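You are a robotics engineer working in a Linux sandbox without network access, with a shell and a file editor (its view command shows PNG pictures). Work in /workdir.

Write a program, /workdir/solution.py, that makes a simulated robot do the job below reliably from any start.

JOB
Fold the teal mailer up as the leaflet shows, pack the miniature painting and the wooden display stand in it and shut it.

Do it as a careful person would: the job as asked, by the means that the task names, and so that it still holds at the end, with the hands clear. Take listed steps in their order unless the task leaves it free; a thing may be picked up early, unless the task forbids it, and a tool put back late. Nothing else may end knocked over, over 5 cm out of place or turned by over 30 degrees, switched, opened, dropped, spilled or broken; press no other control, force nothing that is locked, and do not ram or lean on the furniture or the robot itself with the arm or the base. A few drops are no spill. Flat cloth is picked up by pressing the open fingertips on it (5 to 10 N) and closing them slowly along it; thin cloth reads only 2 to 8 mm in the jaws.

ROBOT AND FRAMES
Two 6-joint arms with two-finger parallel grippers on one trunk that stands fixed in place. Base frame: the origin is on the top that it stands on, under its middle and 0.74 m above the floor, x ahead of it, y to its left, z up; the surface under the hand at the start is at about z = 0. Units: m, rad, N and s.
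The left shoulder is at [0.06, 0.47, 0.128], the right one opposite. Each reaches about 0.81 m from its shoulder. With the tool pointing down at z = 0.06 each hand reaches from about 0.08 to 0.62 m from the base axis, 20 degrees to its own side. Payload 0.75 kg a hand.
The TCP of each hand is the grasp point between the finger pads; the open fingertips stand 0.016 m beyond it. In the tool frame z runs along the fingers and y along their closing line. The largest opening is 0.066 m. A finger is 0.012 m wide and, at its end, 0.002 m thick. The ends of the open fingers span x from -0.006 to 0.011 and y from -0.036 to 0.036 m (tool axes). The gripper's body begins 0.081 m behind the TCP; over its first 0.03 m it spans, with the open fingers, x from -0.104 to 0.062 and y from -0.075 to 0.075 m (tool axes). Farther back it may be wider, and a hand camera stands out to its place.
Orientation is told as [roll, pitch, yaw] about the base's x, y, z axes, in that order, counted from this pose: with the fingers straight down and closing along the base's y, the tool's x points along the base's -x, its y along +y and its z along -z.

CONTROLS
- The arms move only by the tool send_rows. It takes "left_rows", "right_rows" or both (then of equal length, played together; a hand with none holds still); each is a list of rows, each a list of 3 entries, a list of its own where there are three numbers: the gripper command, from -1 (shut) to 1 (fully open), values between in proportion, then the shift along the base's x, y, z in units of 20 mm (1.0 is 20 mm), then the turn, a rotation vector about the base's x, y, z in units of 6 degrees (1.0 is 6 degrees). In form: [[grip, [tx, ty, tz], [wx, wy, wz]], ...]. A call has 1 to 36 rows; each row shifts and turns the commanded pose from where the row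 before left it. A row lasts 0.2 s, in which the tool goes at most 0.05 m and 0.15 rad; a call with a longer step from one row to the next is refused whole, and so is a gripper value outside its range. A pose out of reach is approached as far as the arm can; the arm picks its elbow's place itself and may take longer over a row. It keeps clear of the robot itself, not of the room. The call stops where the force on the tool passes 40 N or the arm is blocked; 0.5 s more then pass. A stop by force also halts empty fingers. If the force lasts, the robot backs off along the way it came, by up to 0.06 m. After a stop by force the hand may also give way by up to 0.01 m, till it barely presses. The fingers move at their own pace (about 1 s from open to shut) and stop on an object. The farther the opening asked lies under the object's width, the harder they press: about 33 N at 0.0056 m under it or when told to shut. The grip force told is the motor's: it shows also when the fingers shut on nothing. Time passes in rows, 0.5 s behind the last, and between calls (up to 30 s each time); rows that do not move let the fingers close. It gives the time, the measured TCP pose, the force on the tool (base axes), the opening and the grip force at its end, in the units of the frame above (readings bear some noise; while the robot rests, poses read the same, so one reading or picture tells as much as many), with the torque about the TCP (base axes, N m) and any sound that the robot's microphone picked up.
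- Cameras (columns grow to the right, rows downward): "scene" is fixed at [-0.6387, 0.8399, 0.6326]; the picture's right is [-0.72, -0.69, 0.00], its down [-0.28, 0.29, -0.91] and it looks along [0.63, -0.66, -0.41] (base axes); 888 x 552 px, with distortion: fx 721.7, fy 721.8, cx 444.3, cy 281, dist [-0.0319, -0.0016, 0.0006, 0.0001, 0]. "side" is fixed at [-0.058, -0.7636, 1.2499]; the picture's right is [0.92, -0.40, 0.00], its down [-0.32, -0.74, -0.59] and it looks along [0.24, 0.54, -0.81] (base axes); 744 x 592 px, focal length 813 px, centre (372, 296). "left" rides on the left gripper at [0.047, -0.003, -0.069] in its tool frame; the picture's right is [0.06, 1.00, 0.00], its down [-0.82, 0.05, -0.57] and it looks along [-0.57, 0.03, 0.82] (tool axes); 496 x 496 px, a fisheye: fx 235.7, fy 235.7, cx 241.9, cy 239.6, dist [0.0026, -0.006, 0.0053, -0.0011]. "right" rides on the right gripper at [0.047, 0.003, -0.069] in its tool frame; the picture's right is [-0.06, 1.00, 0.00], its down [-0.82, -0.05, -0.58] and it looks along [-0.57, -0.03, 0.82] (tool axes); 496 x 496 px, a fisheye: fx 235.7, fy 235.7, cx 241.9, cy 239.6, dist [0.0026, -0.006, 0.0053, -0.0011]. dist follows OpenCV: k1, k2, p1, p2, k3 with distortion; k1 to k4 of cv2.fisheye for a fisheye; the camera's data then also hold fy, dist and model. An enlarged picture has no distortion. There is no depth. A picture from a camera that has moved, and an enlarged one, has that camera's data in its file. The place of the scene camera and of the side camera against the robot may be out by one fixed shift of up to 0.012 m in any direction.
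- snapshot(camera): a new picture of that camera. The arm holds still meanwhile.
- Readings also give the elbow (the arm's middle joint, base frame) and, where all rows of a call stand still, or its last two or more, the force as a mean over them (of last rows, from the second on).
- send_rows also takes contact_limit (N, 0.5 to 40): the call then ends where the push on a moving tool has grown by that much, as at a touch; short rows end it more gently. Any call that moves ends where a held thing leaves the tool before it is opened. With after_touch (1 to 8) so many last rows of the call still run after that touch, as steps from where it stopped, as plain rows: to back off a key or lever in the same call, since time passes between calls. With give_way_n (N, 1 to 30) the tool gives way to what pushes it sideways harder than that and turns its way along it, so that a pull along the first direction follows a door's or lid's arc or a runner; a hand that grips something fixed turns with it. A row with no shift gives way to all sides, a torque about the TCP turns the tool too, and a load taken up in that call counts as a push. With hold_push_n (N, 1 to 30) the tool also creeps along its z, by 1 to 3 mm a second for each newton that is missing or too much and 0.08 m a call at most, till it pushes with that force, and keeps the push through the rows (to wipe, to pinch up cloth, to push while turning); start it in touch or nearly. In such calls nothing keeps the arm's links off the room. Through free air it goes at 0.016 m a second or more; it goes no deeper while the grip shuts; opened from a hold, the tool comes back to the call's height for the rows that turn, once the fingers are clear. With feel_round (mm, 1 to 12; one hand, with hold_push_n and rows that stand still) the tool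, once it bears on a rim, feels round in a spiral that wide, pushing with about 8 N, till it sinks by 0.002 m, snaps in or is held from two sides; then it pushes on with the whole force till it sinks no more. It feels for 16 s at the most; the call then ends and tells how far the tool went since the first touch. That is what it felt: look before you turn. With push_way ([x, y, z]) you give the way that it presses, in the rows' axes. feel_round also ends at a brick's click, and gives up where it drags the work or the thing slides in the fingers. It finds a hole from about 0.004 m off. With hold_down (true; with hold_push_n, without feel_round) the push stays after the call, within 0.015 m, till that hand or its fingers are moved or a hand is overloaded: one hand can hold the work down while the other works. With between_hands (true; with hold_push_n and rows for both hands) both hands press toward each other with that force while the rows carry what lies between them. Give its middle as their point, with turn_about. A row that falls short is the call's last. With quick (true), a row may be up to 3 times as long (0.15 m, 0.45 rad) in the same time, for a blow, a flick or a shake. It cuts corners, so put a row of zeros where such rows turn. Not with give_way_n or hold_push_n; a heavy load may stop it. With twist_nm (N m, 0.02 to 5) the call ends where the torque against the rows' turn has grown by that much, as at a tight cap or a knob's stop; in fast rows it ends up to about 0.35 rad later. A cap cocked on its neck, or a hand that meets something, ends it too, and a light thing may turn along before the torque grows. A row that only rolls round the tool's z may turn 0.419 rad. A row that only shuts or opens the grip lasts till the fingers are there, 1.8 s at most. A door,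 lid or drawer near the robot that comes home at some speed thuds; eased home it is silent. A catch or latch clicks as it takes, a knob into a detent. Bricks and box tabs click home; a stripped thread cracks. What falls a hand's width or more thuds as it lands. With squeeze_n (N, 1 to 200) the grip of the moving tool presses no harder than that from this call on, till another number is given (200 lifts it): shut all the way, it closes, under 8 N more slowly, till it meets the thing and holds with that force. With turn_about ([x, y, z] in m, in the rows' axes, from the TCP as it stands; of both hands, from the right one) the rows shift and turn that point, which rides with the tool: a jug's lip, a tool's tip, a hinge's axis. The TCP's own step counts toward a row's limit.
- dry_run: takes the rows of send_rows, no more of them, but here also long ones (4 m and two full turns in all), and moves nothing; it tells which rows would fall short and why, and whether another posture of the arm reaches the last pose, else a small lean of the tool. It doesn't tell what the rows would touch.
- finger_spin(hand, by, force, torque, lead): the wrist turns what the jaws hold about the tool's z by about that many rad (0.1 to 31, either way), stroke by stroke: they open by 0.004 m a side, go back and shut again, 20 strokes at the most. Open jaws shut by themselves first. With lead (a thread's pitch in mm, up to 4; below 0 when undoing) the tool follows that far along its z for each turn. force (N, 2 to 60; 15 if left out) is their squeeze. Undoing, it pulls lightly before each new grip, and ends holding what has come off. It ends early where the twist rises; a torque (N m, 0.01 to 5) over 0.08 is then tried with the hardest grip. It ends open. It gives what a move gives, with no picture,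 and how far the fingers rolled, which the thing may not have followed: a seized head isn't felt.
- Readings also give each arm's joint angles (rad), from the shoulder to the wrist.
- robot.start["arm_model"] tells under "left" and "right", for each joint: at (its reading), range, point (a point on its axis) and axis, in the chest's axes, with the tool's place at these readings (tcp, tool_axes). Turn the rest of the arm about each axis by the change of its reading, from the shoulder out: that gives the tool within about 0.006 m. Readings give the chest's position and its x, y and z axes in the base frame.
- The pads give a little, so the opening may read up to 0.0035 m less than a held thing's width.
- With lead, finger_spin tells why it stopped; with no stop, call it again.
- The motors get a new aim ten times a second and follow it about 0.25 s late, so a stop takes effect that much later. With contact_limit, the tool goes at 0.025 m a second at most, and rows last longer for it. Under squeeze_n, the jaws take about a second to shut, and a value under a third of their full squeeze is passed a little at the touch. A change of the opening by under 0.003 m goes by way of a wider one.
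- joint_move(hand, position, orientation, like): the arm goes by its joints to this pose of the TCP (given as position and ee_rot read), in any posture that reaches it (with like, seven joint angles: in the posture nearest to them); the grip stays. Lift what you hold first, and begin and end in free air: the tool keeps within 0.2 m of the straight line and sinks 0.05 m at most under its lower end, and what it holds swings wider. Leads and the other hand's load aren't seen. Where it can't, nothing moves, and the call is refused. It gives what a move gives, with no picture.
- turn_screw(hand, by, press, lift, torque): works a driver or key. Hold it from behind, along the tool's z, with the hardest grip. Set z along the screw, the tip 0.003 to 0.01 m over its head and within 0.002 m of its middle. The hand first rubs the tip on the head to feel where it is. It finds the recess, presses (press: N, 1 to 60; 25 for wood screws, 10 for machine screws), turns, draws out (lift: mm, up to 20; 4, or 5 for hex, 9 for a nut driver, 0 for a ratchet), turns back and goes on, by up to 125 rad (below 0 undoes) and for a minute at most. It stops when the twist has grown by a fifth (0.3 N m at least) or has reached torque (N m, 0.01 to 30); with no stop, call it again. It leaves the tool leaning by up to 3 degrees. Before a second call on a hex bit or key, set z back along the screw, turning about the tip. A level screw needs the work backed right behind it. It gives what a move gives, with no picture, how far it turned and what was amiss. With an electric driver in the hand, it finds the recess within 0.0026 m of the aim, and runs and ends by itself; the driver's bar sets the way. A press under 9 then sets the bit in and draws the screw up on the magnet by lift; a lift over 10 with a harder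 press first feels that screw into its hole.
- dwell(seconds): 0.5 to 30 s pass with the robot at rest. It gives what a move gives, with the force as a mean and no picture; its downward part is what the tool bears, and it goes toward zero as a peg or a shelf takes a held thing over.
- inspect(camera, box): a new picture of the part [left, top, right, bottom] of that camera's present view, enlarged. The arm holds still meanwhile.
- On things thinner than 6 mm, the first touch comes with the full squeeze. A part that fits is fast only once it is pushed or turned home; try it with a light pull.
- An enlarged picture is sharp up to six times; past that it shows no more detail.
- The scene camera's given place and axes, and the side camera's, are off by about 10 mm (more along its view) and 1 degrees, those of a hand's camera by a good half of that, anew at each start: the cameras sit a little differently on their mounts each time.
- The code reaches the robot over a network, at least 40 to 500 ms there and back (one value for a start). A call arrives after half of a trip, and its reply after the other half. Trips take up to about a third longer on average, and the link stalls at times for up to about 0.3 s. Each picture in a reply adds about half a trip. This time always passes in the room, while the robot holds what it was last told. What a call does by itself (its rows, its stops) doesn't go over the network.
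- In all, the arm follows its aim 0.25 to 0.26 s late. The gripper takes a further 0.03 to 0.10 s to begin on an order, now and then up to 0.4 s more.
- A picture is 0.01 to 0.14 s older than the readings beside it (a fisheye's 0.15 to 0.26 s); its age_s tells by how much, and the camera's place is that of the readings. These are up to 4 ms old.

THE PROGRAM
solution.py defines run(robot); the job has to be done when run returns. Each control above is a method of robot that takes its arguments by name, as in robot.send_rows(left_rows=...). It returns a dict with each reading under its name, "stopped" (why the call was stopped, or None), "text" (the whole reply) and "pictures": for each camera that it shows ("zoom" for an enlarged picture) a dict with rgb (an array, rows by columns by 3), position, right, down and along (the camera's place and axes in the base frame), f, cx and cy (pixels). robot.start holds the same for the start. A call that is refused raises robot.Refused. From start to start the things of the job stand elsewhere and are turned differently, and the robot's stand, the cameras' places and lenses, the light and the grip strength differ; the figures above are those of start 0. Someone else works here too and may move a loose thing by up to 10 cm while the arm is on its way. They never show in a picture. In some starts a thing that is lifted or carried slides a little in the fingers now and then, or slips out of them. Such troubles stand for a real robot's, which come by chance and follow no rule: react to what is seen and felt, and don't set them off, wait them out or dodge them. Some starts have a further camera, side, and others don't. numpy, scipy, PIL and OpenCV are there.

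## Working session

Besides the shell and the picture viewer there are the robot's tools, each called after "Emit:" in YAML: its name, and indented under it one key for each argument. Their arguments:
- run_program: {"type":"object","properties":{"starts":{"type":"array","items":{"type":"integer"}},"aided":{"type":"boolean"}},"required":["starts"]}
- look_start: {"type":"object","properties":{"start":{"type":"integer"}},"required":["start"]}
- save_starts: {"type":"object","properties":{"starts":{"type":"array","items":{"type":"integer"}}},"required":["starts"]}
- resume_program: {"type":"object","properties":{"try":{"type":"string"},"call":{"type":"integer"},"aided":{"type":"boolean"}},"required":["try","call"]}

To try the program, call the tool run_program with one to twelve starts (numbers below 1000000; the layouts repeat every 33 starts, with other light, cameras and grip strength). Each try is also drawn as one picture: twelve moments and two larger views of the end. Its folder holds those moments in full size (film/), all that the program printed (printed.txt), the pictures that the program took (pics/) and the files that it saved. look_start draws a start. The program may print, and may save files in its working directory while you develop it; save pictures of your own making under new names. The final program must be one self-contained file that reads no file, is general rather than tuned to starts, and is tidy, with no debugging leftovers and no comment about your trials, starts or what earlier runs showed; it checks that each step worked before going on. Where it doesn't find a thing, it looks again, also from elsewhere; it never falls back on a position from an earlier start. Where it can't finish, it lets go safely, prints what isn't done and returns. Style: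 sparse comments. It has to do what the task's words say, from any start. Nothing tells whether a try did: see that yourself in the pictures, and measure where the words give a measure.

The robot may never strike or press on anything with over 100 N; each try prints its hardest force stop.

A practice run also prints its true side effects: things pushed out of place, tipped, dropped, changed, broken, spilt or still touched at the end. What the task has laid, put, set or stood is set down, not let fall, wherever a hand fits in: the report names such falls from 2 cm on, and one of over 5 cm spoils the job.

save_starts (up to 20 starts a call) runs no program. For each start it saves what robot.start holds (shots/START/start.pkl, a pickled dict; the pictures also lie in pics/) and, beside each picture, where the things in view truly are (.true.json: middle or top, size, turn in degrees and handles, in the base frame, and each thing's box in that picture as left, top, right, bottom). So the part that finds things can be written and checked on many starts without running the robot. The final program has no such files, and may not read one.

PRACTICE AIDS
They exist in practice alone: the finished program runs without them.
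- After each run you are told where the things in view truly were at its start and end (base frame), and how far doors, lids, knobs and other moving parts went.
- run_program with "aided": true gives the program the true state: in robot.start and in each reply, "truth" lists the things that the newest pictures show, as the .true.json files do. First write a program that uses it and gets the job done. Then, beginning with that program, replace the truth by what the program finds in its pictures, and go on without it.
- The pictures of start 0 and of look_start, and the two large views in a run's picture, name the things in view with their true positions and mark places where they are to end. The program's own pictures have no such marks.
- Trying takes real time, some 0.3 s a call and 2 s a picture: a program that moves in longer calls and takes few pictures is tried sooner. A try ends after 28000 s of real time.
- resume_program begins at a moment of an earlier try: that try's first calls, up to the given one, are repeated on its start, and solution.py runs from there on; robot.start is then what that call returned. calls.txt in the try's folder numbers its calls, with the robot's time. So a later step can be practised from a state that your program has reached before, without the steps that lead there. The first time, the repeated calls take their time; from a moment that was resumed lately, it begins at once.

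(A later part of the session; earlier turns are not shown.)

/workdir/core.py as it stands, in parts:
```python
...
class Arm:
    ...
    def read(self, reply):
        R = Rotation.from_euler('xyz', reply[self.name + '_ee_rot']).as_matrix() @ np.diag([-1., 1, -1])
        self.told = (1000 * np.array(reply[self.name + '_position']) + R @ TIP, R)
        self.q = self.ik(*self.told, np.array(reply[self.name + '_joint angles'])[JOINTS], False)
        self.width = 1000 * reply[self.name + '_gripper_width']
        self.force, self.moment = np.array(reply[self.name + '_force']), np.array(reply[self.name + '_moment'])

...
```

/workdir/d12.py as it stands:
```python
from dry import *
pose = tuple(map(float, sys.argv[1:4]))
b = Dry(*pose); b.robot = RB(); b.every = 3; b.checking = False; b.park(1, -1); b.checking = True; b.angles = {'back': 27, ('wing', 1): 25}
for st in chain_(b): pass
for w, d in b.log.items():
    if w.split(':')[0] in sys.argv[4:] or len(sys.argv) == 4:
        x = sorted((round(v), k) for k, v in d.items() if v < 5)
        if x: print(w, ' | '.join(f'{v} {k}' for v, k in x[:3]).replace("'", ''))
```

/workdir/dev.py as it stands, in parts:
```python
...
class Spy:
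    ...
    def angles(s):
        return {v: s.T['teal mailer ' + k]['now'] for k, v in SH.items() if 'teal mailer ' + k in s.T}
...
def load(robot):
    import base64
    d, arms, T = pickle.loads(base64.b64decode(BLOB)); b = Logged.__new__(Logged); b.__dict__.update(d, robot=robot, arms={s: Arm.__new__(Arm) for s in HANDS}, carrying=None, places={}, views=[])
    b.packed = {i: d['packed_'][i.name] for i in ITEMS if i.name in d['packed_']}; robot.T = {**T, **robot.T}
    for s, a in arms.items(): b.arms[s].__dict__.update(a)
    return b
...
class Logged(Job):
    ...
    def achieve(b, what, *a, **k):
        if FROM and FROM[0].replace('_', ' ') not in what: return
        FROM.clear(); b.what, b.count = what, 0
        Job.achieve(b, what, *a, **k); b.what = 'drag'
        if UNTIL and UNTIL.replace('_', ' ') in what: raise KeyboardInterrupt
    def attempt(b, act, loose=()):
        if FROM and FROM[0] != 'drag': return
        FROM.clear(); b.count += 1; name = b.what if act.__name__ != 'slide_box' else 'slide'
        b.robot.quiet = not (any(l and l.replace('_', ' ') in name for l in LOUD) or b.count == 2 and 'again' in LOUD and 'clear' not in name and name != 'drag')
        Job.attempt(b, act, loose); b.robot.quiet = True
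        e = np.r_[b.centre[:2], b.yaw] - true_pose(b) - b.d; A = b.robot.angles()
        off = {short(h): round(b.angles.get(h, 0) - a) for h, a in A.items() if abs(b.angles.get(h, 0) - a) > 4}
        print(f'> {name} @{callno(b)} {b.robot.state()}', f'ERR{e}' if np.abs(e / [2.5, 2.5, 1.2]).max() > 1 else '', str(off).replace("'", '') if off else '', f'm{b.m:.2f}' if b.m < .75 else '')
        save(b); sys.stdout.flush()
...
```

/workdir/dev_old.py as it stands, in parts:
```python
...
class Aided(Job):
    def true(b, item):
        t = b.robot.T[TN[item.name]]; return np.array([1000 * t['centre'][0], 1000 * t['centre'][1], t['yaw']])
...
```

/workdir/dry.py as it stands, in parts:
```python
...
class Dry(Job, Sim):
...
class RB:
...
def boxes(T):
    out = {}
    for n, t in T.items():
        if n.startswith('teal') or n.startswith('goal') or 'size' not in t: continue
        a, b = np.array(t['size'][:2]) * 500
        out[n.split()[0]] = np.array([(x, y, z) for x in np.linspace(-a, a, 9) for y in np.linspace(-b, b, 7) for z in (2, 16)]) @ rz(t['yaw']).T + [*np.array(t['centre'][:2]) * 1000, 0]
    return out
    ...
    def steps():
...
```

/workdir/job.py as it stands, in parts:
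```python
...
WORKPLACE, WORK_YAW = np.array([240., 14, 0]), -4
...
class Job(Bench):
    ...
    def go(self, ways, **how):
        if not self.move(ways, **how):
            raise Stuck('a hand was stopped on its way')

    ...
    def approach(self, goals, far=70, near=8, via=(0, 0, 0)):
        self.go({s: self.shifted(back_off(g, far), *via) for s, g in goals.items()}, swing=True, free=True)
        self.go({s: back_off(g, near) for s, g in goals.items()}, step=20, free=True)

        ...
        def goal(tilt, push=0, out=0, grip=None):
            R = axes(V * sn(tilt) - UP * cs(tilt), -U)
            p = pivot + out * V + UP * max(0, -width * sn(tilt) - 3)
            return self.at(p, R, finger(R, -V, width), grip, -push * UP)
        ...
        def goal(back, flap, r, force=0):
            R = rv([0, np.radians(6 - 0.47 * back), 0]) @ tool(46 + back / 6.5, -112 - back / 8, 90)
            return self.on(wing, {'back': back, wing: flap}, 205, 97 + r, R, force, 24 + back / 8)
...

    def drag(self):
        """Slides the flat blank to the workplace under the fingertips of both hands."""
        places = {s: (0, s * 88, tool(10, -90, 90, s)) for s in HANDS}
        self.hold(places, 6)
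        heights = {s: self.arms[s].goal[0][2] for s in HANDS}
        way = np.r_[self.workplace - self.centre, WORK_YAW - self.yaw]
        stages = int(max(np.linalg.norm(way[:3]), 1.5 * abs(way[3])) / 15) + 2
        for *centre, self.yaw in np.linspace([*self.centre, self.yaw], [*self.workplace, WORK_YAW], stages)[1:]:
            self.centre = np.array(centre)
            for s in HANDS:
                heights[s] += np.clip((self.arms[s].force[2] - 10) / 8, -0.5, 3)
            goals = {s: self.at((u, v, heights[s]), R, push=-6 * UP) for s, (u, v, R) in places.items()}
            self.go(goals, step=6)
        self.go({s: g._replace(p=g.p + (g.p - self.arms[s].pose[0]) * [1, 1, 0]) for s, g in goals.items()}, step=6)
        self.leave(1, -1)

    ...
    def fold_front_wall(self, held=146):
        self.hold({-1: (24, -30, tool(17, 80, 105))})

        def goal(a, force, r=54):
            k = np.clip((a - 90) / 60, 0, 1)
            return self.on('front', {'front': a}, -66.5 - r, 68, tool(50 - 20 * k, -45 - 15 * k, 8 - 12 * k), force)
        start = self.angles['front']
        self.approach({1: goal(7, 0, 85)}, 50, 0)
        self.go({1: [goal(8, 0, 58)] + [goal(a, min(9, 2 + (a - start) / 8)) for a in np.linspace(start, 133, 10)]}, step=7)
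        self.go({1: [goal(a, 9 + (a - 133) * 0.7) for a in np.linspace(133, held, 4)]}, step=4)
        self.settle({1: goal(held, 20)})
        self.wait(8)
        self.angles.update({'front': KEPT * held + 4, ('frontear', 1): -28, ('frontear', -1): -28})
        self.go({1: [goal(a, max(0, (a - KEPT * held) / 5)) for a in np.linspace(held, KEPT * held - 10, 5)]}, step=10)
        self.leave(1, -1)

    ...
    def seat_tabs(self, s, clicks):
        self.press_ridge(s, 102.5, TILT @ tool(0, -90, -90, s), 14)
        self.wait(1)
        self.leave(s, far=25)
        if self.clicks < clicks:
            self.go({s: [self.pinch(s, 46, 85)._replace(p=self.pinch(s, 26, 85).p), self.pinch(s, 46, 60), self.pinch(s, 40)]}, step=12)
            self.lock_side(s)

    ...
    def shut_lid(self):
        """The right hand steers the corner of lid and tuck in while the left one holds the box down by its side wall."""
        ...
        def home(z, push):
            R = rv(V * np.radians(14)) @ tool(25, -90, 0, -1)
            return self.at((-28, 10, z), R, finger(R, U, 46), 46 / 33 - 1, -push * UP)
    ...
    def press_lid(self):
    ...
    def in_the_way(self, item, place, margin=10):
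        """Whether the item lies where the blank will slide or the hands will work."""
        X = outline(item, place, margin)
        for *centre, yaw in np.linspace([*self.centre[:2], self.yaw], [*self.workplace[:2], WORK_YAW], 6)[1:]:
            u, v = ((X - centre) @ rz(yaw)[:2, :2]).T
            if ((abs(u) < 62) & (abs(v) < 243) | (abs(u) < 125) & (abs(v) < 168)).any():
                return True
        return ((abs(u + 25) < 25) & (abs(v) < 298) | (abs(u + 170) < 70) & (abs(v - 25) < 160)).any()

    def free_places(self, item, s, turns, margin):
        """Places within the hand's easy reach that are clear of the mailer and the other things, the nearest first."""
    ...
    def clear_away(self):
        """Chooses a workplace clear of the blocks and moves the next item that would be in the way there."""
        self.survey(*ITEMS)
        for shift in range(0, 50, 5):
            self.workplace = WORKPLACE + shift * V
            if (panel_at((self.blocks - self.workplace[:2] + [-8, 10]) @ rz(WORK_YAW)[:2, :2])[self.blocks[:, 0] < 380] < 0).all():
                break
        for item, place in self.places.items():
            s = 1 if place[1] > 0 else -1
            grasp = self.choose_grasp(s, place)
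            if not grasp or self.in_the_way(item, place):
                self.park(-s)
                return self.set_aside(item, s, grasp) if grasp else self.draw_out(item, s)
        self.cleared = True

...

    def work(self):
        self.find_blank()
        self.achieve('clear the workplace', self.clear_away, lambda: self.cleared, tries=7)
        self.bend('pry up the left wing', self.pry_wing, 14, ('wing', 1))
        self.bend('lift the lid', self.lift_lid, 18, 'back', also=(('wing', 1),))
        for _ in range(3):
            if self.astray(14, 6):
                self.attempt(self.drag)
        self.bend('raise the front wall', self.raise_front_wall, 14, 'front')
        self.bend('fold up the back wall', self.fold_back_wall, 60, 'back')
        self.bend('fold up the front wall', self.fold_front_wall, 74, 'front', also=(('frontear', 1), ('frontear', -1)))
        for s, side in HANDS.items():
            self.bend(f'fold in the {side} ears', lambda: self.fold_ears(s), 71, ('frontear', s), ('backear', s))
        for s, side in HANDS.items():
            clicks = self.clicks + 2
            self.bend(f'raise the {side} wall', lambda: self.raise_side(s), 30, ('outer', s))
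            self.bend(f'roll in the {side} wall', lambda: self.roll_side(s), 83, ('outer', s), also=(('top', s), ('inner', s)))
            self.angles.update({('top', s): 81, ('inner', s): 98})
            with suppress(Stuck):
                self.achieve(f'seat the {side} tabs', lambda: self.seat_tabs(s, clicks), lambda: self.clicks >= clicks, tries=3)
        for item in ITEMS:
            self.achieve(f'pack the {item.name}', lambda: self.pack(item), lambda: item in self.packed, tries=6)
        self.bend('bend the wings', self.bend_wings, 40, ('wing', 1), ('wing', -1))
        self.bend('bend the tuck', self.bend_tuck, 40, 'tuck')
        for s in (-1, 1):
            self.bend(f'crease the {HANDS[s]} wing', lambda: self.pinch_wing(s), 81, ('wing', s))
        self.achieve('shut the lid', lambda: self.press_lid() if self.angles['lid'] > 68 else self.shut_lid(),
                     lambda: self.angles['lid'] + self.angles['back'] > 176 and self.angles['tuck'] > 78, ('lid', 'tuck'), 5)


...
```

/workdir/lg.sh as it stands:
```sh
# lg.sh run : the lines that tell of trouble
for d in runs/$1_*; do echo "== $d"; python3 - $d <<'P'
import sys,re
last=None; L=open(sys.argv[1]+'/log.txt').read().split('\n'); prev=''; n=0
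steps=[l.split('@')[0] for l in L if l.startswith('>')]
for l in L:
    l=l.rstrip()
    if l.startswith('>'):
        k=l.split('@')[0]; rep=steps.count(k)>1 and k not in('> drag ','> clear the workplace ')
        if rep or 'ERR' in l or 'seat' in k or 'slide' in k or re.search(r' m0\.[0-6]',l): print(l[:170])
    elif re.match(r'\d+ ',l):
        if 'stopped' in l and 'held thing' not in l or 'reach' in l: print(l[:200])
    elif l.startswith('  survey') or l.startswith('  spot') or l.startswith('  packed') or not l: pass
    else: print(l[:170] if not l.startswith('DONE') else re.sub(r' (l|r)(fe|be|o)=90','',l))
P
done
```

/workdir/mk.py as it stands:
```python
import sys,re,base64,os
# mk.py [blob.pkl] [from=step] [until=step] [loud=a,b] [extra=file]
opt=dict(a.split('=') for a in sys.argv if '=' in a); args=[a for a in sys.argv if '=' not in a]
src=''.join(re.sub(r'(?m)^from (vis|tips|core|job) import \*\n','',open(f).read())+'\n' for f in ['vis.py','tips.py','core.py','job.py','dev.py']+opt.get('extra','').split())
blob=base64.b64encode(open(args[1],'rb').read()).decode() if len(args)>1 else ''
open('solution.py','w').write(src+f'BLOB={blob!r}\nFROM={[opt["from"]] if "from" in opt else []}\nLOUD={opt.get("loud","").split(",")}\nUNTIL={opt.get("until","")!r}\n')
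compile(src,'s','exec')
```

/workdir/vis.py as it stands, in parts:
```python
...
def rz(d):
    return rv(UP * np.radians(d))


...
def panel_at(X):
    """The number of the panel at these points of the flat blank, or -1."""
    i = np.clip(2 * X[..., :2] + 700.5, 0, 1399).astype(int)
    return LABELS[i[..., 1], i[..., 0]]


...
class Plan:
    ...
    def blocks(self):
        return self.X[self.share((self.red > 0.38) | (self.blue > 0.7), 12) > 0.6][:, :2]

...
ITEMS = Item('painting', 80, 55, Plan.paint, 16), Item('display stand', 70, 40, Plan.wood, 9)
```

```bash
cd /workdir; python3 - <<'E'
s=open('job.py').read()
def rep(a,b):
    global s
    assert s.count(a)==1,a
    s=s.replace(a,b)
rep("""        self.approach({1: goal(7, 0, 85)}, 50, 0)
        self.go({1: [goal(8, 0, 58)] +""","""        self.approach({1: goal(start - 10, 0, 85)}, 50, 0)
        self.go({1: [goal(start - 9, 0, 58)] +""")
rep("self.raise_front_wall, 14, 'front')","self.raise_front_wall, 18, 'front')")
rep("""    def drag(self):
""","""    def route(self, stages):
        \"\"\"The blank's middles and turns on its way to the workplace; it has turned before it arrives.\"\"\"
        return [(self.centre + k * (self.workplace - self.centre), self.yaw + min(1, 1.5 * k) * (WORK_YAW - self.yaw))
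                for k in np.linspace(0, 1, stages + 1)[1:]]

    def drag(self):
""")
rep("""        way = np.r_[self.workplace - self.centre, WORK_YAW - self.yaw]
        stages = int(max(np.linalg.norm(way[:3]), 1.5 * abs(way[3])) / 15) + 2
        for *centre, self.yaw in np.linspace([*self.centre, self.yaw], [*self.workplace, WORK_YAW], stages)[1:]:
            self.centre = np.array(centre)
""","""        far = max(np.linalg.norm(self.workplace - self.centre), 2.5 * abs(WORK_YAW - self.yaw))
        for self.centre, self.yaw in self.route(int(far / 15) + 1):
""")
rep("""        for *centre, yaw in np.linspace([*self.centre[:2], self.yaw], [*self.workplace[:2], WORK_YAW], 6)[1:]:
            u, v = ((X - centre) @ rz(yaw)[:2, :2]).T
""","""        for centre, yaw in self.route(6):
            u, v = ((X - centre[:2]) @ rz(yaw)[:2, :2]).T
""")
rep("""        for shift in range(0, 50, 5):
            self.workplace = WORKPLACE + shift * V
            if (panel_at((self.blocks - self.workplace[:2] + [-8, 10]) @ rz(WORK_YAW)[:2, :2])[self.blocks[:, 0] < 380] < 0).all():
                break
""","""        near = self.blocks[self.blocks[:, 0] < 380] + [-8, 10]
        for shift in range(0, 40, 5):
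            self.workplace = WORKPLACE + shift * V
            if all((panel_at((near - self.workplace[:2]) @ rz(WORK_YAW + a)[:2, :2]) < 0).all() for a in (0, 5)):
                break
""")
rep("""            with suppress(Stuck):
                self.achieve(f'seat the {side} tabs', lambda: self.seat_tabs(s, clicks), lambda: self.clicks >= clicks, tries=3)
""","""            for _ in range(3):
                self.attempt(lambda: self.seat_tabs(s, clicks))
                if self.clicks >= clicks:
                    break
            else:
                print(f'The {side} tabs were not heard to click home.')
""")
rep("""        self.achieve('shut the lid', lambda: self.press_lid() if self.angles['lid'] > 68 else self.shut_lid(),
                     lambda: self.angles['lid'] + self.angles['back'] > 176 and self.angles['tuck'] > 78, ('lid', 'tuck'), 5)
""","""        self.achieve('tuck the lid in', self.shut_lid, lambda: self.shut(158), ('lid', 'tuck'))
        if not self.shut(177):
            self.attempt(self.press_lid, ('lid', 'tuck'))
        self.achieve('press the lid home', self.press_lid, lambda: self.shut(172), ('lid', 'tuck'))
""")
rep("""    def work(self):
""","""    def shut(self, least):
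        return self.angles['back'] + self.angles['lid'] > least and self.angles['tuck'] > 78

    def work(self):
""")
open('job.py','w').write(s)
s=open('dev.py').read()
s=s.replace("name = b.what if act.__name__ != 'slide_box' else 'slide'","name = act.__name__ if act.__name__ in ('slide_box', 'drag', 'press_lid') else b.what")
s=s.replace("b.what = 'drag'","b.what = 'seat'; b.count = 0")
open('dev.py','w').write(s)
s=open('lg.sh').read()
s=s.replace("or 'seat' in k or 'slide' in k","or 'press' in k or 'slide' in k").replace("k not in('> drag ','> clear the workplace ')","k not in('> drag ','> clear the workplace ') and (k!='> seat ' or steps.count(k)>2)")
open('lg.sh','w').write(s)
E
cat > d21.py <<'E'
from dry import *
import glob, json
for n in range(33):
    T = {t['name']: t for f in glob.glob(f'shots/{n}/**/*.true.json', recursive=True) for t in (lambda j: j['things'] if isinstance(j, dict) else j)(json.load(open(f)))}
    B = boxes(T); m = T['teal mailer']
    b = Dry(m['centre'][0] * 1000, m['centre'][1] * 1000, (m['yaw'] + 270) % 360 - 180)
    b.blocks = np.vstack([B[k][:, :2] for k in B if k in ('orange', 'blue')] + [np.zeros((0, 2))])
    near = b.blocks[b.blocks[:, 0] < 380] + [-8, 10]
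    for shift in range(0, 40, 5):
        b.workplace = WORKPLACE + shift * V
        if all((panel_at((near - b.workplace[:2]) @ rz(WORK_YAW + a)[:2, :2]) < 0).all() for a in (0, 5)): break
    P = {i: np.array([*np.array(T[k]['centre'][:2]) * 1000, T[k]['yaw']]) for i, k in zip(ITEMS, ('miniature painting', 'wooden display stand')) if k in T}
    b.places = P; O = B.get('orange', np.zeros((0, 3)))[:, :2]
    hit = max((panel_at((O - c[:2]) @ rz(y + 6)[:2, :2]) >= 0).sum() for c, y in b.route(10))
    print(n, b.centre[:2].round(), b.yaw, O.mean(0).round(), shift, hit, [(i.name[0], len(b.free_places(i, 1 if p[1] > 0 else -1, (0, 45, 90, 135), 25))) for i, p in P.items() if b.in_the_way(i, p)])
E
python3 d21.py 2>&1 | tail -34
```

```text
  ret = um.true_divide(
0 [192.  80.] 2.0 [ 338. -240.] 30 0 []
1 [196.  64.] 33.0 [ 338. -240.] 30 0 [('d', 73)]
2 [179.  86.] -6.0 [ 338. -240.] 30 0 []
3 [172. 101.] 12.0 [ 338. -240.] 30 0 [('p', 90)]
4 [150.  -6.] 14.0 [ 288. -340.] 0 0 []
5 [163.  96.] 8.0 [ 338. -240.] 30 0 [('p', 94)]
6 [204.  30.] 22.0 [ 338. -240.] 30 0 [('d', 73)]
7 [187.  11.] 19.0 [ 338. -240.] 30 0 []
8 [174.  28.] 30.0 [ 338. -290.] 0 0 []
9 [181.   0.] 17.0 [nan nan] 0 0 []
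10 [158.   3.] -3.0 [nan nan] 0 0 []
11 [196. -67.] 21.0 [nan nan] 0 0 []
12 [163.  93.] -1.0 [ 338. -240.] 30 0 [('d', 73)]
13 [159.  15.] -3.0 [ 338. -290.] 0 0 [('d', 39)]
14 [190.  61.] 4.0 [ 338. -240.] 30 0 []
15 [179.  61.] 7.0 [ 338. -240.] 30 0 [('p', 101)]
16 [205. -46.] 29.0 [nan nan] 0 0 [('d', 57)]
17 [182.  95.] 27.0 [ 338. -240.] 30 0 []
18 [197.  84.] 6.0 [ 338. -240.] 30 0 [('d', 73)]
19 [140.  33.] 7.0 [ 288. -240.] 30 0 []
20 [170. -38.] 16.0 [nan nan] 0 0 [('p', 125)]
21 [165.  68.] 23.0 [ 338. -240.] 30 0 []
22 [147. -36.] -5.0 [ 338. -290.] 0 0 []
23 [217.  42.] 6.0 [ 338. -240.] 30 0 []
24 [180.  83.] 0.0 [ 338. -240.] 30 0 [('p', 99)]
25 [205. -34.] -2.0 [nan nan] 0 0 []
26 [173.  31.] 20.0 [nan nan] 0 0 []
27 [177.  -9.] 26.0 [nan nan] 0 0 [('p', 124)]
28 [207.  72.] -12.0 [ 338. -240.] 30 0 []
29 [205. -72.] 10.0 [ 338. -340.] 0 0 [('p', 125)]
30 [175.  12.] 11.0 [ 338. -290.] 0 0 []
31 [217.  20.] 17.0 [nan nan] 0 0 [('p', 120)]
32 [195.  59.] -14.0 [ 338. -240.] 30 0 [('p', 106)]
```

```bash
cd /workdir; python3 d12.py 240 44 -4 fold_front_wall drag; python3 mk.py loud=again
```

```text
fold_front_wall:191 5 L joint
```

Emit:
run_program:
  starts: [132,135,139,140,141,143,144,146,148,149,150,154]
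  aided: true

```text
start 132: the program ran to its end; ended at 822 s after 386 calls; force stops 9, the hardest at 59 N; side effects: none; picture: runs/081_start132/film.png
truly, at the start (base frame, m): teal mailer middle [0.192, 0.08, 0.002], turned -88.0 degrees; miniature painting middle [0.564, 0.304, 0.008], turned 17.0 degrees; teal mailer inside top [0.196, 0.08, 0.003], turned -88.0 degrees; wooden display stand middle [0.053, -0.289, 0.008], turned -129.0 degrees; teal mailer right back ear middle [0.292, -0.052, 0.002], turned to 0.0 degrees (shut 90.0, open 0.0); teal mailer right outer wall middle [0.196, -0.06, 0.002], turned to 0.0 degrees (shut 90.0, open 0.0); teal mailer right wall top middle [0.196, -0.095, 0.002], turned to 0.0 degrees (shut 90.0, open 0.0); teal mailer right lid wing middle [0.391, -0.035, 0.002], turned to 0.0 degrees (shut 90.0, open 0.0); teal mailer right inner wall middle [0.197, -0.129, 0.002], turned to 0.0 degrees (shut 90.0, open 0.0); teal mailer left back ear middle [0.285, 0.217, 0.002], turned to 0.0 degrees (shut 90.0, open 0.0); teal mailer left lid wing middle [0.384, 0.206, 0.002], turned to 0.0 degrees (shut 90.0, open 0.0); teal mailer back wall middle [0.29, 0.082, 0.002], turned to -0.0 degrees (shut 90.0, open 0.0); teal mailer lid middle [0.386, 0.085, 0.002], turned to -0.0 degrees (shut 90.0, open 0.0); orange colour block middle [0.338, -0.24, 0.008], turned -7.0 degrees; teal mailer right front ear middle [0.099, -0.058, 0.002], turned to -0.0 degrees (shut 90.0, open 0.0); teal mailer left wall top middle [0.187, 0.255, 0.002], turned to 0.0 degrees (shut 90.0, open 0.0)
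truly, at the end (base frame, m): teal mailer middle [0.239, 0.038, 0.002], turned -92.0 degrees; miniature painting middle [0.564, 0.304, 0.008], turned 17.0 degrees; teal mailer inside top [0.243, 0.038, 0.003], turned -92.0 degrees; wooden display stand middle [0.053, -0.289, 0.008], turned -129.0 degrees; teal mailer left lid wing middle [0.31, 0.154, 0.131], turned to 21.3 degrees (shut 90.0, open 0.0); teal mailer right lid wing middle [0.308, -0.085, 0.131], turned to 1.0 degrees (shut 90.0, open 0.0); teal mailer left wall top middle [0.244, 0.143, 0.065], turned to 90.1 degrees (shut 90.0, open 0.0); teal mailer tuck flap middle [0.318, 0.035, 0.222], turned to 0.2 degrees (shut 90.0, open 0.0); teal mailer left front ear middle [0.206, 0.144, 0.033], turned to 89.6 degrees (shut 90.0, open 0.0); teal mailer left outer wall middle [0.244, 0.146, 0.033], turned to 89.5 degrees (shut 90.0, open 0.0); teal mailer right wall top middle [0.235, -0.067, 0.065], turned to 89.9 degrees (shut 90.0, open 0.0); teal mailer left inner wall middle [0.243, 0.139, 0.034], turned to 89.2 degrees (shut 90.0, open 0.0); teal mailer left back ear middle [0.282, 0.141, 0.034], turned to 89.5 degrees (shut 90.0, open 0.0); teal mailer lid middle [0.314, 0.035, 0.129], turned to 0.8 degrees (shut 90.0, open 0.0); teal mailer right front ear middle [0.197, -0.066, 0.033], turned to 89.6 degrees (shut 90.0, open 0.0); teal mailer right outer wall middle [0.235, -0.071, 0.033], turned to 89.5 degrees (shut 90.0, open 0.0)
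truly, parts that move: teal mailer right back ear turns from 90 (shut) to 0 (open) degrees: 0 at the start, -0.2 to 139.8 on the way, 89.5 at the end; teal mailer right outer wall turns from 90 (shut) to 0 (open) degrees: 0 at the start, 0 to 90.4 on the way, 89.5 at the end; teal mailer right wall top turns from 90 (shut) to 0 (open) degrees: 0 at the start, 0 to 99.3 on the way, 89.9 at the end; teal mailer right lid wing turns from 90 (shut) to 0 (open) degrees: 0 at the start, 0 to 10.6 on the way, 1 at the end; teal mailer right inner wall turns from 90 (shut) to 0 (open) degrees: 0 at the start, 0 to 109 on the way, 89.5 at the end; teal mailer left back ear turns from 90 (shut) to 0 (open) degrees: 0 at the start, 0 to 138.1 on the way, 89.5 at the end; teal mailer left lid wing turns from 90 (shut) to 0 (open) degrees: 0 at the start, 0 to 51.4 on the way, 21.3 at the end; teal mailer back wall turns from 90 (shut) to 0 (open) degrees: -0 at the start, -0.1 to 90 on the way, 86.1 at the end

start 135: the program ran to its end; ended at 1119 s after 477 calls; force stops 0; side effects: none; picture: runs/081_start135/film.png
truly, at the start (base frame, m): teal mailer middle [0.172, 0.101, 0.002], turned -78.0 degrees; miniature painting middle [0.294, 0.36, 0.008], turned -11.0 degrees; teal mailer inside top [0.176, 0.101, 0.003], turned -78.0 degrees; wooden display stand middle [0.028, -0.261, 0.008], turned 49.0 degrees; leaflet middle [0.543, -0.284, 0.133], turned -88.0 degrees; teal mailer left lid wing middle [0.339, 0.259, 0.002], turned to 0.0 degrees (shut 90.0, open 0.0); orange colour block middle [0.338, -0.24, 0.008], turned -7.0 degrees; teal mailer left back ear middle [0.239, 0.253, 0.002], turned to 0.0 degrees (shut 90.0, open 0.0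); teal mailer left inner wall middle [0.129, 0.305, 0.002], turned to 0.0 degrees (shut 90.0, open 0.0); teal mailer left wall top middle [0.136, 0.272, 0.002], turned to 0.0 degrees (shut 90.0, open 0.0); teal mailer lid middle [0.362, 0.141, 0.002], turned to -0.0 degrees (shut 90.0, open 0.0); teal mailer tuck flap middle [0.453, 0.16, 0.002], turned to -0.0 degrees (shut 90.0, open 0.0); blue colour block middle [0.538, 0.22, 0.008], turned -177.0 degrees; teal mailer left outer wall middle [0.143, 0.237, 0.002], turned to 0.0 degrees (shut 90.0, open 0.0); teal mailer back wall middle [0.268, 0.121, 0.002], turned to -0.0 degrees (shut 90.0, open 0.0); teal mailer left front ear middle [0.05, 0.212, 0.002], turned to -0.0 degrees (shut 90.0, open 0.0)
truly, at the end (base frame, m): teal mailer middle [0.255, 0.037, 0.002], turned -91.0 degrees; miniature painting middle [0.254, 0.073, 0.011], turned 0.0 degrees; teal mailer inside top [0.259, 0.037, 0.003], turned -91.0 degrees; wooden display stand middle [0.255, 0.002, 0.011], turned -1.0 degrees; teal mailer left wall top middle [0.257, 0.142, 0.064], turned to 94.5 degrees (shut 90.0, open 0.0); teal mailer left front ear middle [0.219, 0.143, 0.033], turned to 89.6 degrees (shut 90.0, open 0.0); teal mailer right wall top middle [0.253, -0.068, 0.064], turned to 94.1 degrees (shut 90.0, open 0.0); teal mailer left lid wing middle [0.258, 0.134, 0.039], turned to 89.0 degrees (shut 90.0, open 0.0); teal mailer left outer wall middle [0.257, 0.145, 0.033], turned to 89.6 degrees (shut 90.0, open 0.0); teal mailer left inner wall middle [0.257, 0.138, 0.033], turned to 84.8 degrees (shut 90.0, open 0.0); teal mailer left back ear middle [0.294, 0.141, 0.032], turned to 89.6 degrees (shut 90.0, open 0.0); teal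 mailer right front ear middle [0.215, -0.067, 0.033], turned to 89.6 degrees (shut 90.0, open 0.0); teal mailer right outer wall middle [0.253, -0.072, 0.033], turned to 89.6 degrees (shut 90.0, open 0.0); orange colour block middle [0.338, -0.24, 0.008], turned -7.0 degrees; teal mailer right lid wing middle [0.254, -0.06, 0.039], turned to 90.7 degrees (shut 90.0, open 0.0); teal mailer right inner wall middle [0.253, -0.064, 0.033], turned to 85.2 degrees (shut 90.0, open 0.0)
truly, parts that move: teal mailer left lid wing turns from 90 (shut) to 0 (open) degrees: 0 at the start, 0 to 156.1 on the way, 89 at the end; teal mailer left back ear turns from 90 (shut) to 0 (open) degrees: 0 at the start, 0 to 137.8 on the way, 89.6 at the end; teal mailer left inner wall turns from 90 (shut) to 0 (open) degrees: 0 at the start, 0 to 108.9 on the way, 84.8 at the end; teal mailer left wall top turns from 90 (shut) to 0 (open) degrees: 0 at the start, 0 to 98.4 on the way, 94.5 at the end; teal mailer lid turns from 90 (shut) to 0 (open) degrees: -0 at the start, -0.7 to 92.3 on the way, 92.3 at the end; teal mailer tuck flap turns from 90 (shut) to 0 (open) degrees: -0 at the start, -0 to 114.8 on the way, 87.1 at the end; teal mailer left outer wall turns from 90 (shut) to 0 (open) degrees: 0 at the start, 0 to 90.4 on the way, 89.6 at the end; teal mailer back wall turns from 90 (shut) to 0 (open) degrees: -0 at the start, -0.1 to 90.6 on the way, 89.8 at the end

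start 139: the program ran to its end; ended at 1065 s after 501 calls; force stops 1, the hardest at 47 N; side effects: none; picture: runs/081_start139/film.png
truly, at the start (base frame, m): teal mailer middle [0.187, 0.011, 0.002], turned -71.0 degrees; miniature painting middle [0.406, 0.289, 0.008], turned -6.0 degrees; teal mailer inside top [0.19, 0.012, 0.003], turned -71.0 degrees; wooden display stand middle [0.095, -0.231, 0.008], turned -52.0 degrees; teal mailer right back ear middle [0.322, -0.085, 0.002], turned to 0.0 degrees (shut 90.0, open 0.0); teal mailer right wall top middle [0.244, -0.155, 0.002], turned to 0.0 degrees (shut 90.0, open 0.0); teal mailer right inner wall middle [0.255, -0.187, 0.002], turned to 0.0 degrees (shut 90.0, open 0.0); teal mailer right outer wall middle [0.232, -0.122, 0.002], turned to 0.0 degrees (shut 90.0, open 0.0); orange colour block middle [0.338, -0.24, 0.008], turned -7.0 degrees; teal mailer right lid wing middle [0.411, -0.039, 0.002], turned to 0.0 degrees (shut 90.0, open 0.0); teal mailer back wall middle [0.279, 0.043, 0.002], turned to -0.0 degrees (shut 90.0, open 0.0); teal mailer left lid wing middle [0.333, 0.189, 0.002], turned to 0.0 degrees (shut 90.0, open 0.0); teal mailer lid middle [0.37, 0.074, 0.002], turned to -0.0 degrees (shut 90.0, open 0.0); teal mailer right front ear middle [0.139, -0.148, 0.002], turned to -0.0 degrees (shut 90.0, open 0.0); teal mailer left back ear middle [0.234, 0.17, 0.002], turned to 0.0 degrees (shut 90.0, open 0.0); teal mailer tuck flap middle [0.458, 0.105, 0.002], turned to -0.0 degrees (shut 90.0, open 0.0)
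truly, at the end (base frame, m): teal mailer middle [0.238, 0.036, 0.002], turned -90.0 degrees; miniature painting middle [0.241, 0.075, 0.011], turned -177.0 degrees; teal mailer inside top [0.242, 0.036, 0.003], turned -90.0 degrees; wooden display stand middle [0.238, 0.002, 0.011], turned -179.0 degrees; teal mailer left wall top middle [0.237, 0.142, 0.064], turned to 94.9 degrees (shut 90.0, open 0.0); teal mailer left front ear middle [0.199, 0.142, 0.033], turned to 89.6 degrees (shut 90.0, open 0.0); teal mailer left lid wing middle [0.237, 0.134, 0.039], turned to 89.1 degrees (shut 90.0, open 0.0); teal mailer left outer wall middle [0.237, 0.145, 0.033], turned to 89.6 degrees (shut 90.0, open 0.0); teal mailer left inner wall middle [0.237, 0.138, 0.033], turned to 84.5 degrees (shut 90.0, open 0.0); teal mailer left back ear middle [0.273, 0.142, 0.031], turned to 89.6 degrees (shut 90.0, open 0.0); teal mailer right wall top middle [0.238, -0.069, 0.065], turned to 89.0 degrees (shut 90.0, open 0.0); teal mailer right front ear middle [0.2, -0.069, 0.033], turned to 89.6 degrees (shut 90.0, open 0.0); teal mailer lid middle [0.238, 0.036, 0.062], turned to 90.8 degrees (shut 90.0, open 0.0); teal mailer right outer wall middle [0.238, -0.072, 0.033], turned to 89.6 degrees (shut 90.0, open 0.0); teal mailer right lid wing middle [0.237, -0.061, 0.039], turned to 89.1 degrees (shut 90.0, open 0.0); orange colour block middle [0.338, -0.24, 0.008], turned -6.0 degrees
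truly, parts that move: teal mailer right back ear turns from 90 (shut) to 0 (open) degrees: 0 at the start, -0.2 to 142.2 on the way, 89.6 at the end; teal mailer right wall top turns from 90 (shut) to 0 (open) degrees: 0 at the start, 0 to 99.4 on the way, 89 at the end; teal mailer right inner wall turns from 90 (shut) to 0 (open) degrees: 0 at the start, 0 to 108.9 on the way, 90.3 at the end; teal mailer right outer wall turns from 90 (shut) to 0 (open) degrees: 0 at the start, 0 to 90.4 on the way, 89.6 at the end; teal mailer right lid wing turns from 90 (shut) to 0 (open) degrees: 0 at the start, 0 to 153.5 on the way, 89.1 at the end; teal mailer back wall turns from 90 (shut) to 0 (open) degrees: -0 at the start, -0.1 to 91.2 on the way, 91.2 at the end; teal mailer left lid wing turns from 90 (shut) to 0 (open) degrees: 0 at the start, 0 to 156 on the way, 89.1 at the end; teal mailer lid turns from 90 (shut) to 0 (open) degrees: -0 at the start, -1.8 to 90.8 on the way, 90.8 at the end

start 140: the program ran to its end; ended at 619 s after 285 calls; force stops 0; side effects: none; picture: runs/081_start140/film.png
truly, at the start (base frame, m): teal mailer middle [0.174, 0.028, 0.002], turned -60.0 degrees; miniature painting middle [0.346, 0.367, 0.008], turned 132.0 degrees; teal mailer inside top [0.177, 0.03, 0.003], turned -60.0 degrees; wooden display stand middle [0.239, -0.435, 0.008], turned -142.0 degrees; teal mailer lid middle [0.342, 0.126, 0.002], turned to -0.0 degrees (shut 90.0, open 0.0); teal mailer right inner wall middle [0.279, -0.152, 0.002], turned to 0.0 degrees (shut 90.0, open 0.0); teal mailer right wall top middle [0.262, -0.123, 0.002], turned to 0.0 degrees (shut 90.0, open 0.0); teal mailer right back ear middle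 [0.325, -0.039, 0.002], turned to 0.0 degrees (shut 90.0, open 0.0); teal mailer back wall middle [0.258, 0.078, 0.002], turned to -0.0 degrees (shut 90.0, open 0.0); teal mailer right outer wall middle [0.244, -0.093, 0.002], turned to 0.0 degrees (shut 90.0, open 0.0); teal mailer tuck flap middle [0.422, 0.173, 0.002], turned to -0.0 degrees (shut 90.0, open 0.0); teal mailer left lid wing middle [0.282, 0.231, 0.002], turned to 0.0 degrees (shut 90.0, open 0.0); teal mailer right lid wing middle [0.404, 0.023, 0.002], turned to 0.0 degrees (shut 90.0, open 0.0); teal mailer left back ear middle [0.189, 0.194, 0.002], turned to 0.0 degrees (shut 90.0, open 0.0); orange colour block middle [0.338, -0.29, 0.008], turned -7.0 degrees; teal mailer right front ear middle [0.158, -0.137, 0.002], turned to -0.0 degrees (shut 90.0, open 0.0)
truly, at the end (base frame, m): teal mailer middle [0.252, 0.007, 0.002], turned -87.0 degrees; miniature painting middle [0.346, 0.367, 0.008], turned 132.0 degrees; teal mailer inside top [0.256, 0.007, 0.003], turned -87.0 degrees; wooden display stand middle [0.239, -0.435, 0.008], turned -142.0 degrees; teal mailer left lid wing middle [0.359, 0.133, 0.122], turned to 20.2 degrees (shut 90.0, open 0.0); teal mailer left inner wall middle [0.24, 0.212, 0.018], turned to -0.8 degrees (shut 90.0, open 0.0); teal mailer left front ear middle [0.204, 0.122, 0.033], turned to 65.1 degrees (shut 90.0, open 0.0); teal mailer right front ear middle [0.22, -0.106, 0.033], turned to 78.0 degrees (shut 90.0, open 0.0); teal mailer left wall top middle [0.242, 0.181, 0.003], turned to 26.1 degrees (shut 90.0, open 0.0); teal mailer right inner wall middle [0.264, -0.202, 0.002], turned to -0.0 degrees (shut 90.0, open 0.0); teal mailer right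 lid wing middle [0.38, -0.106, 0.119], turned to 0.0 degrees (shut 90.0, open 0.0); teal mailer left back ear middle [0.298, 0.12, 0.041], turned to 79.4 degrees (shut 90.0, open 0.0); teal mailer right wall top middle [0.262, -0.167, 0.002], turned to -0.0 degrees (shut 90.0, open 0.0); teal mailer left outer wall middle [0.244, 0.147, 0.002], turned to 0.2 degrees (shut 90.0, open 0.0); teal mailer right back ear middle [0.311, -0.1, 0.041], turned to 78.7 degrees (shut 90.0, open 0.0); teal mailer right outer wall middle [0.26, -0.133, 0.002], turned to 0.5 degrees (shut 90.0, open 0.0)
truly, parts that move: teal mailer lid turns from 90 (shut) to 0 (open) degrees: -0 at the start, -0.7 to 7.8 on the way, 0.4 at the end; teal mailer right inner wall turns from 90 (shut) to 0 (open) degrees: 0 at the start, 0 to 0 on the way, -0 at the end; teal mailer right wall top turns from 90 (shut) to 0 (open) degrees: 0 at the start, 0 to 0 on the way, -0 at the end; teal mailer right back ear turns from 90 (shut) to 0 (open) degrees: 0 at the start, 0 to 136.7 on the way, 78.7 at the end; teal mailer back wall turns from 90 (shut) to 0 (open) degrees: -0 at the start, -0.1 to 133.2 on the way, 64.9 at the end; teal mailer right outer wall turns from 90 (shut) to 0 (open) degrees: 0 at the start, 0 to 0.6 on the way, 0.5 at the end; teal mailer tuck flap turns from 90 (shut) to 0 (open) degrees: -0 at the start, -0 to 0.3 on the way, 0.3 at the end; teal mailer left lid wing turns from 90 (shut) to 0 (open) degrees: 0 at the start, 0 to 46.6 on the way, 20.2 at the end

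start 141: the program ran to its end; ended at 945 s after 463 calls; force stops 0; side effects: none; picture: runs/081_start141/film.png
truly, at the start (base frame, m): teal mailer middle [0.181, 0.0, 0.002], turned -73.0 degrees; miniature painting middle [0.366, 0.282, 0.008], turned -175.0 degrees; teal mailer inside top [0.184, 0.002, 0.003], turned -73.0 degrees; wooden display stand middle [0.023, -0.207, 0.008], turned 160.0 degrees; teal mailer right outer wall middle [0.222, -0.133, 0.002], turned to 0.0 degrees (shut 90.0, open 0.0); teal mailer right back ear middle [0.313, -0.099, 0.002], turned to 0.0 degrees (shut 90.0, open 0.0); teal mailer right wall top middle [0.233, -0.166, 0.002], turned to 0.0 degrees (shut 90.0, open 0.0); teal mailer right inner wall middle [0.243, -0.199, 0.002], turned to 0.0 degrees (shut 90.0, open 0.0); teal mailer left lid wing middle [0.332, 0.174, 0.002], turned to 0.0 degrees (shut 90.0, open 0.0); teal mailer back wall middle [0.274, 0.03, 0.002], turned to -0.0 degrees (shut 90.0, open 0.0); teal mailer right front ear middle [0.128, -0.157, 0.002], turned to -0.0 degrees (shut 90.0, open 0.0); teal mailer right lid wing middle [0.404, -0.056, 0.002], turned to 0.0 degrees (shut 90.0, open 0.0); teal mailer left back ear middle [0.233, 0.158, 0.002], turned to 0.0 degrees (shut 90.0, open 0.0); teal mailer lid middle [0.366, 0.058, 0.002], turned to -0.0 degrees (shut 90.0, open 0.0); teal mailer tuck flap middle [0.455, 0.086, 0.002], turned to -0.0 degrees (shut 90.0, open 0.0); teal mailer front wall middle [0.087, -0.029, 0.002], turned to 0.0 degrees (shut 90.0, open 0.0)
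truly, at the end (base frame, m): teal mailer middle [0.236, 0.013, 0.002], turned -91.0 degrees; miniature painting middle [0.237, 0.047, 0.011], turned 0.0 degrees; teal mailer inside top [0.24, 0.013, 0.003], turned -91.0 degrees; wooden display stand middle [0.233, -0.023, 0.011], turned -1.0 degrees; teal mailer left wall top middle [0.238, 0.118, 0.064], turned to 95.0 degrees (shut 90.0, open 0.0); teal mailer right wall top middle [0.234, -0.093, 0.064], turned to 93.8 degrees (shut 90.0, open 0.0); teal mailer left front ear middle [0.199, 0.118, 0.033], turned to 89.6 degrees (shut 90.0, open 0.0); teal mailer left outer wall middle [0.238, 0.121, 0.033], turned to 89.6 degrees (shut 90.0, open 0.0); teal mailer left lid wing middle [0.238, 0.11, 0.039], turned to 88.8 degrees (shut 90.0, open 0.0); teal mailer right front ear middle [0.196, -0.092, 0.033], turned to 89.6 degrees (shut 90.0, open 0.0); teal mailer left inner wall middle [0.237, 0.114, 0.033], turned to 84.9 degrees (shut 90.0, open 0.0); teal mailer right outer wall middle [0.234, -0.096, 0.033], turned to 89.6 degrees (shut 90.0, open 0.0); teal mailer right lid wing middle [0.235, -0.085, 0.039], turned to 89.0 degrees (shut 90.0, open 0.0); teal mailer right inner wall middle [0.234, -0.089, 0.033], turned to 85.6 degrees (shut 90.0, open 0.0); teal mailer left back ear middle [0.274, 0.117, 0.032], turned to 89.6 degrees (shut 90.0, open 0.0); teal mailer right back ear middle [0.271, -0.093, 0.032], turned to 89.6 degrees (shut 90.0, open 0.0)
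truly, parts that move: teal mailer right outer wall turns from 90 (shut) to 0 (open) degrees: 0 at the start, 0 to 90.4 on the way, 89.6 at the end; teal mailer right back ear turns from 90 (shut) to 0 (open) degrees: 0 at the start, 0 to 141.5 on the way, 89.6 at the end; teal mailer right wall top turns from 90 (shut) to 0 (open) degrees: 0 at the start, 0 to 98 on the way, 93.8 at the end; teal mailer right inner wall turns from 90 (shut) to 0 (open) degrees: 0 at the start, 0 to 109.1 on the way, 85.6 at the end; teal mailer left lid wing turns from 90 (shut) to 0 (open) degrees: 0 at the start, 0 to 155.4 on the way, 88.8 at the end; teal mailer back wall turns from 90 (shut) to 0 (open) degrees: -0 at the start, -0.1 to 133.2 on the way, 89 at the end; teal mailer right front ear turns from 90 (shut) to 0 (open) degrees: -0 at the start, -46.6 to 141.3 on the way, 89.6 at the end; teal mailer right lid wing turns from 90 (shut) to 0 (open) degrees: 0 at the start, 0 to 157.2 on the way, 89 at the end

start 143: the program ran to its end; ended at 966 s after 464 calls; force stops 0; side effects: none; picture: runs/081_start143/film.png
truly, at the start (base frame, m): teal mailer middle [0.196, -0.067, 0.002], turned -69.0 degrees; miniature painting middle [0.318, 0.318, 0.008], turned 98.0 degrees; teal mailer inside top [0.2, -0.066, 0.003], turned -69.0 degrees; wooden display stand middle [0.014, -0.305, 0.008], turned -74.0 degrees; teal mailer left lid wing middle [0.337, 0.114, 0.002], turned to 0.0 degrees (shut 90.0, open 0.0); teal mailer lid middle [0.378, 0.001, 0.002], turned to -0.0 degrees (shut 90.0, open 0.0); teal mailer back wall middle [0.288, -0.033, 0.002], turned to -0.0 degrees (shut 90.0, open 0.0); teal mailer left back ear middle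 [0.239, 0.093, 0.002], turned to 0.0 degrees (shut 90.0, open 0.0); teal mailer tuck flap middle [0.465, 0.033, 0.002], turned to -0.0 degrees (shut 90.0, open 0.0); teal mailer right lid wing middle [0.422, -0.112, 0.002], turned to 0.0 degrees (shut 90.0, open 0.0); blue colour block middle [0.538, 0.12, 0.008], turned -177.0 degrees; teal mailer right back ear middle [0.334, -0.16, 0.002], turned to 0.0 degrees (shut 90.0, open 0.0); teal mailer right outer wall middle [0.245, -0.199, 0.002], turned to 0.0 degrees (shut 90.0, open 0.0); teal mailer right wall top middle [0.257, -0.231, 0.002], turned to 0.0 degrees (shut 90.0, open 0.0); teal mailer left outer wall middle [0.147, 0.064, 0.002], turned to 0.0 degrees (shut 90.0, open 0.0); teal mailer right inner wall middle [0.269, -0.263, 0.002], turned to 0.0 degrees (shut 90.0, open 0.0)
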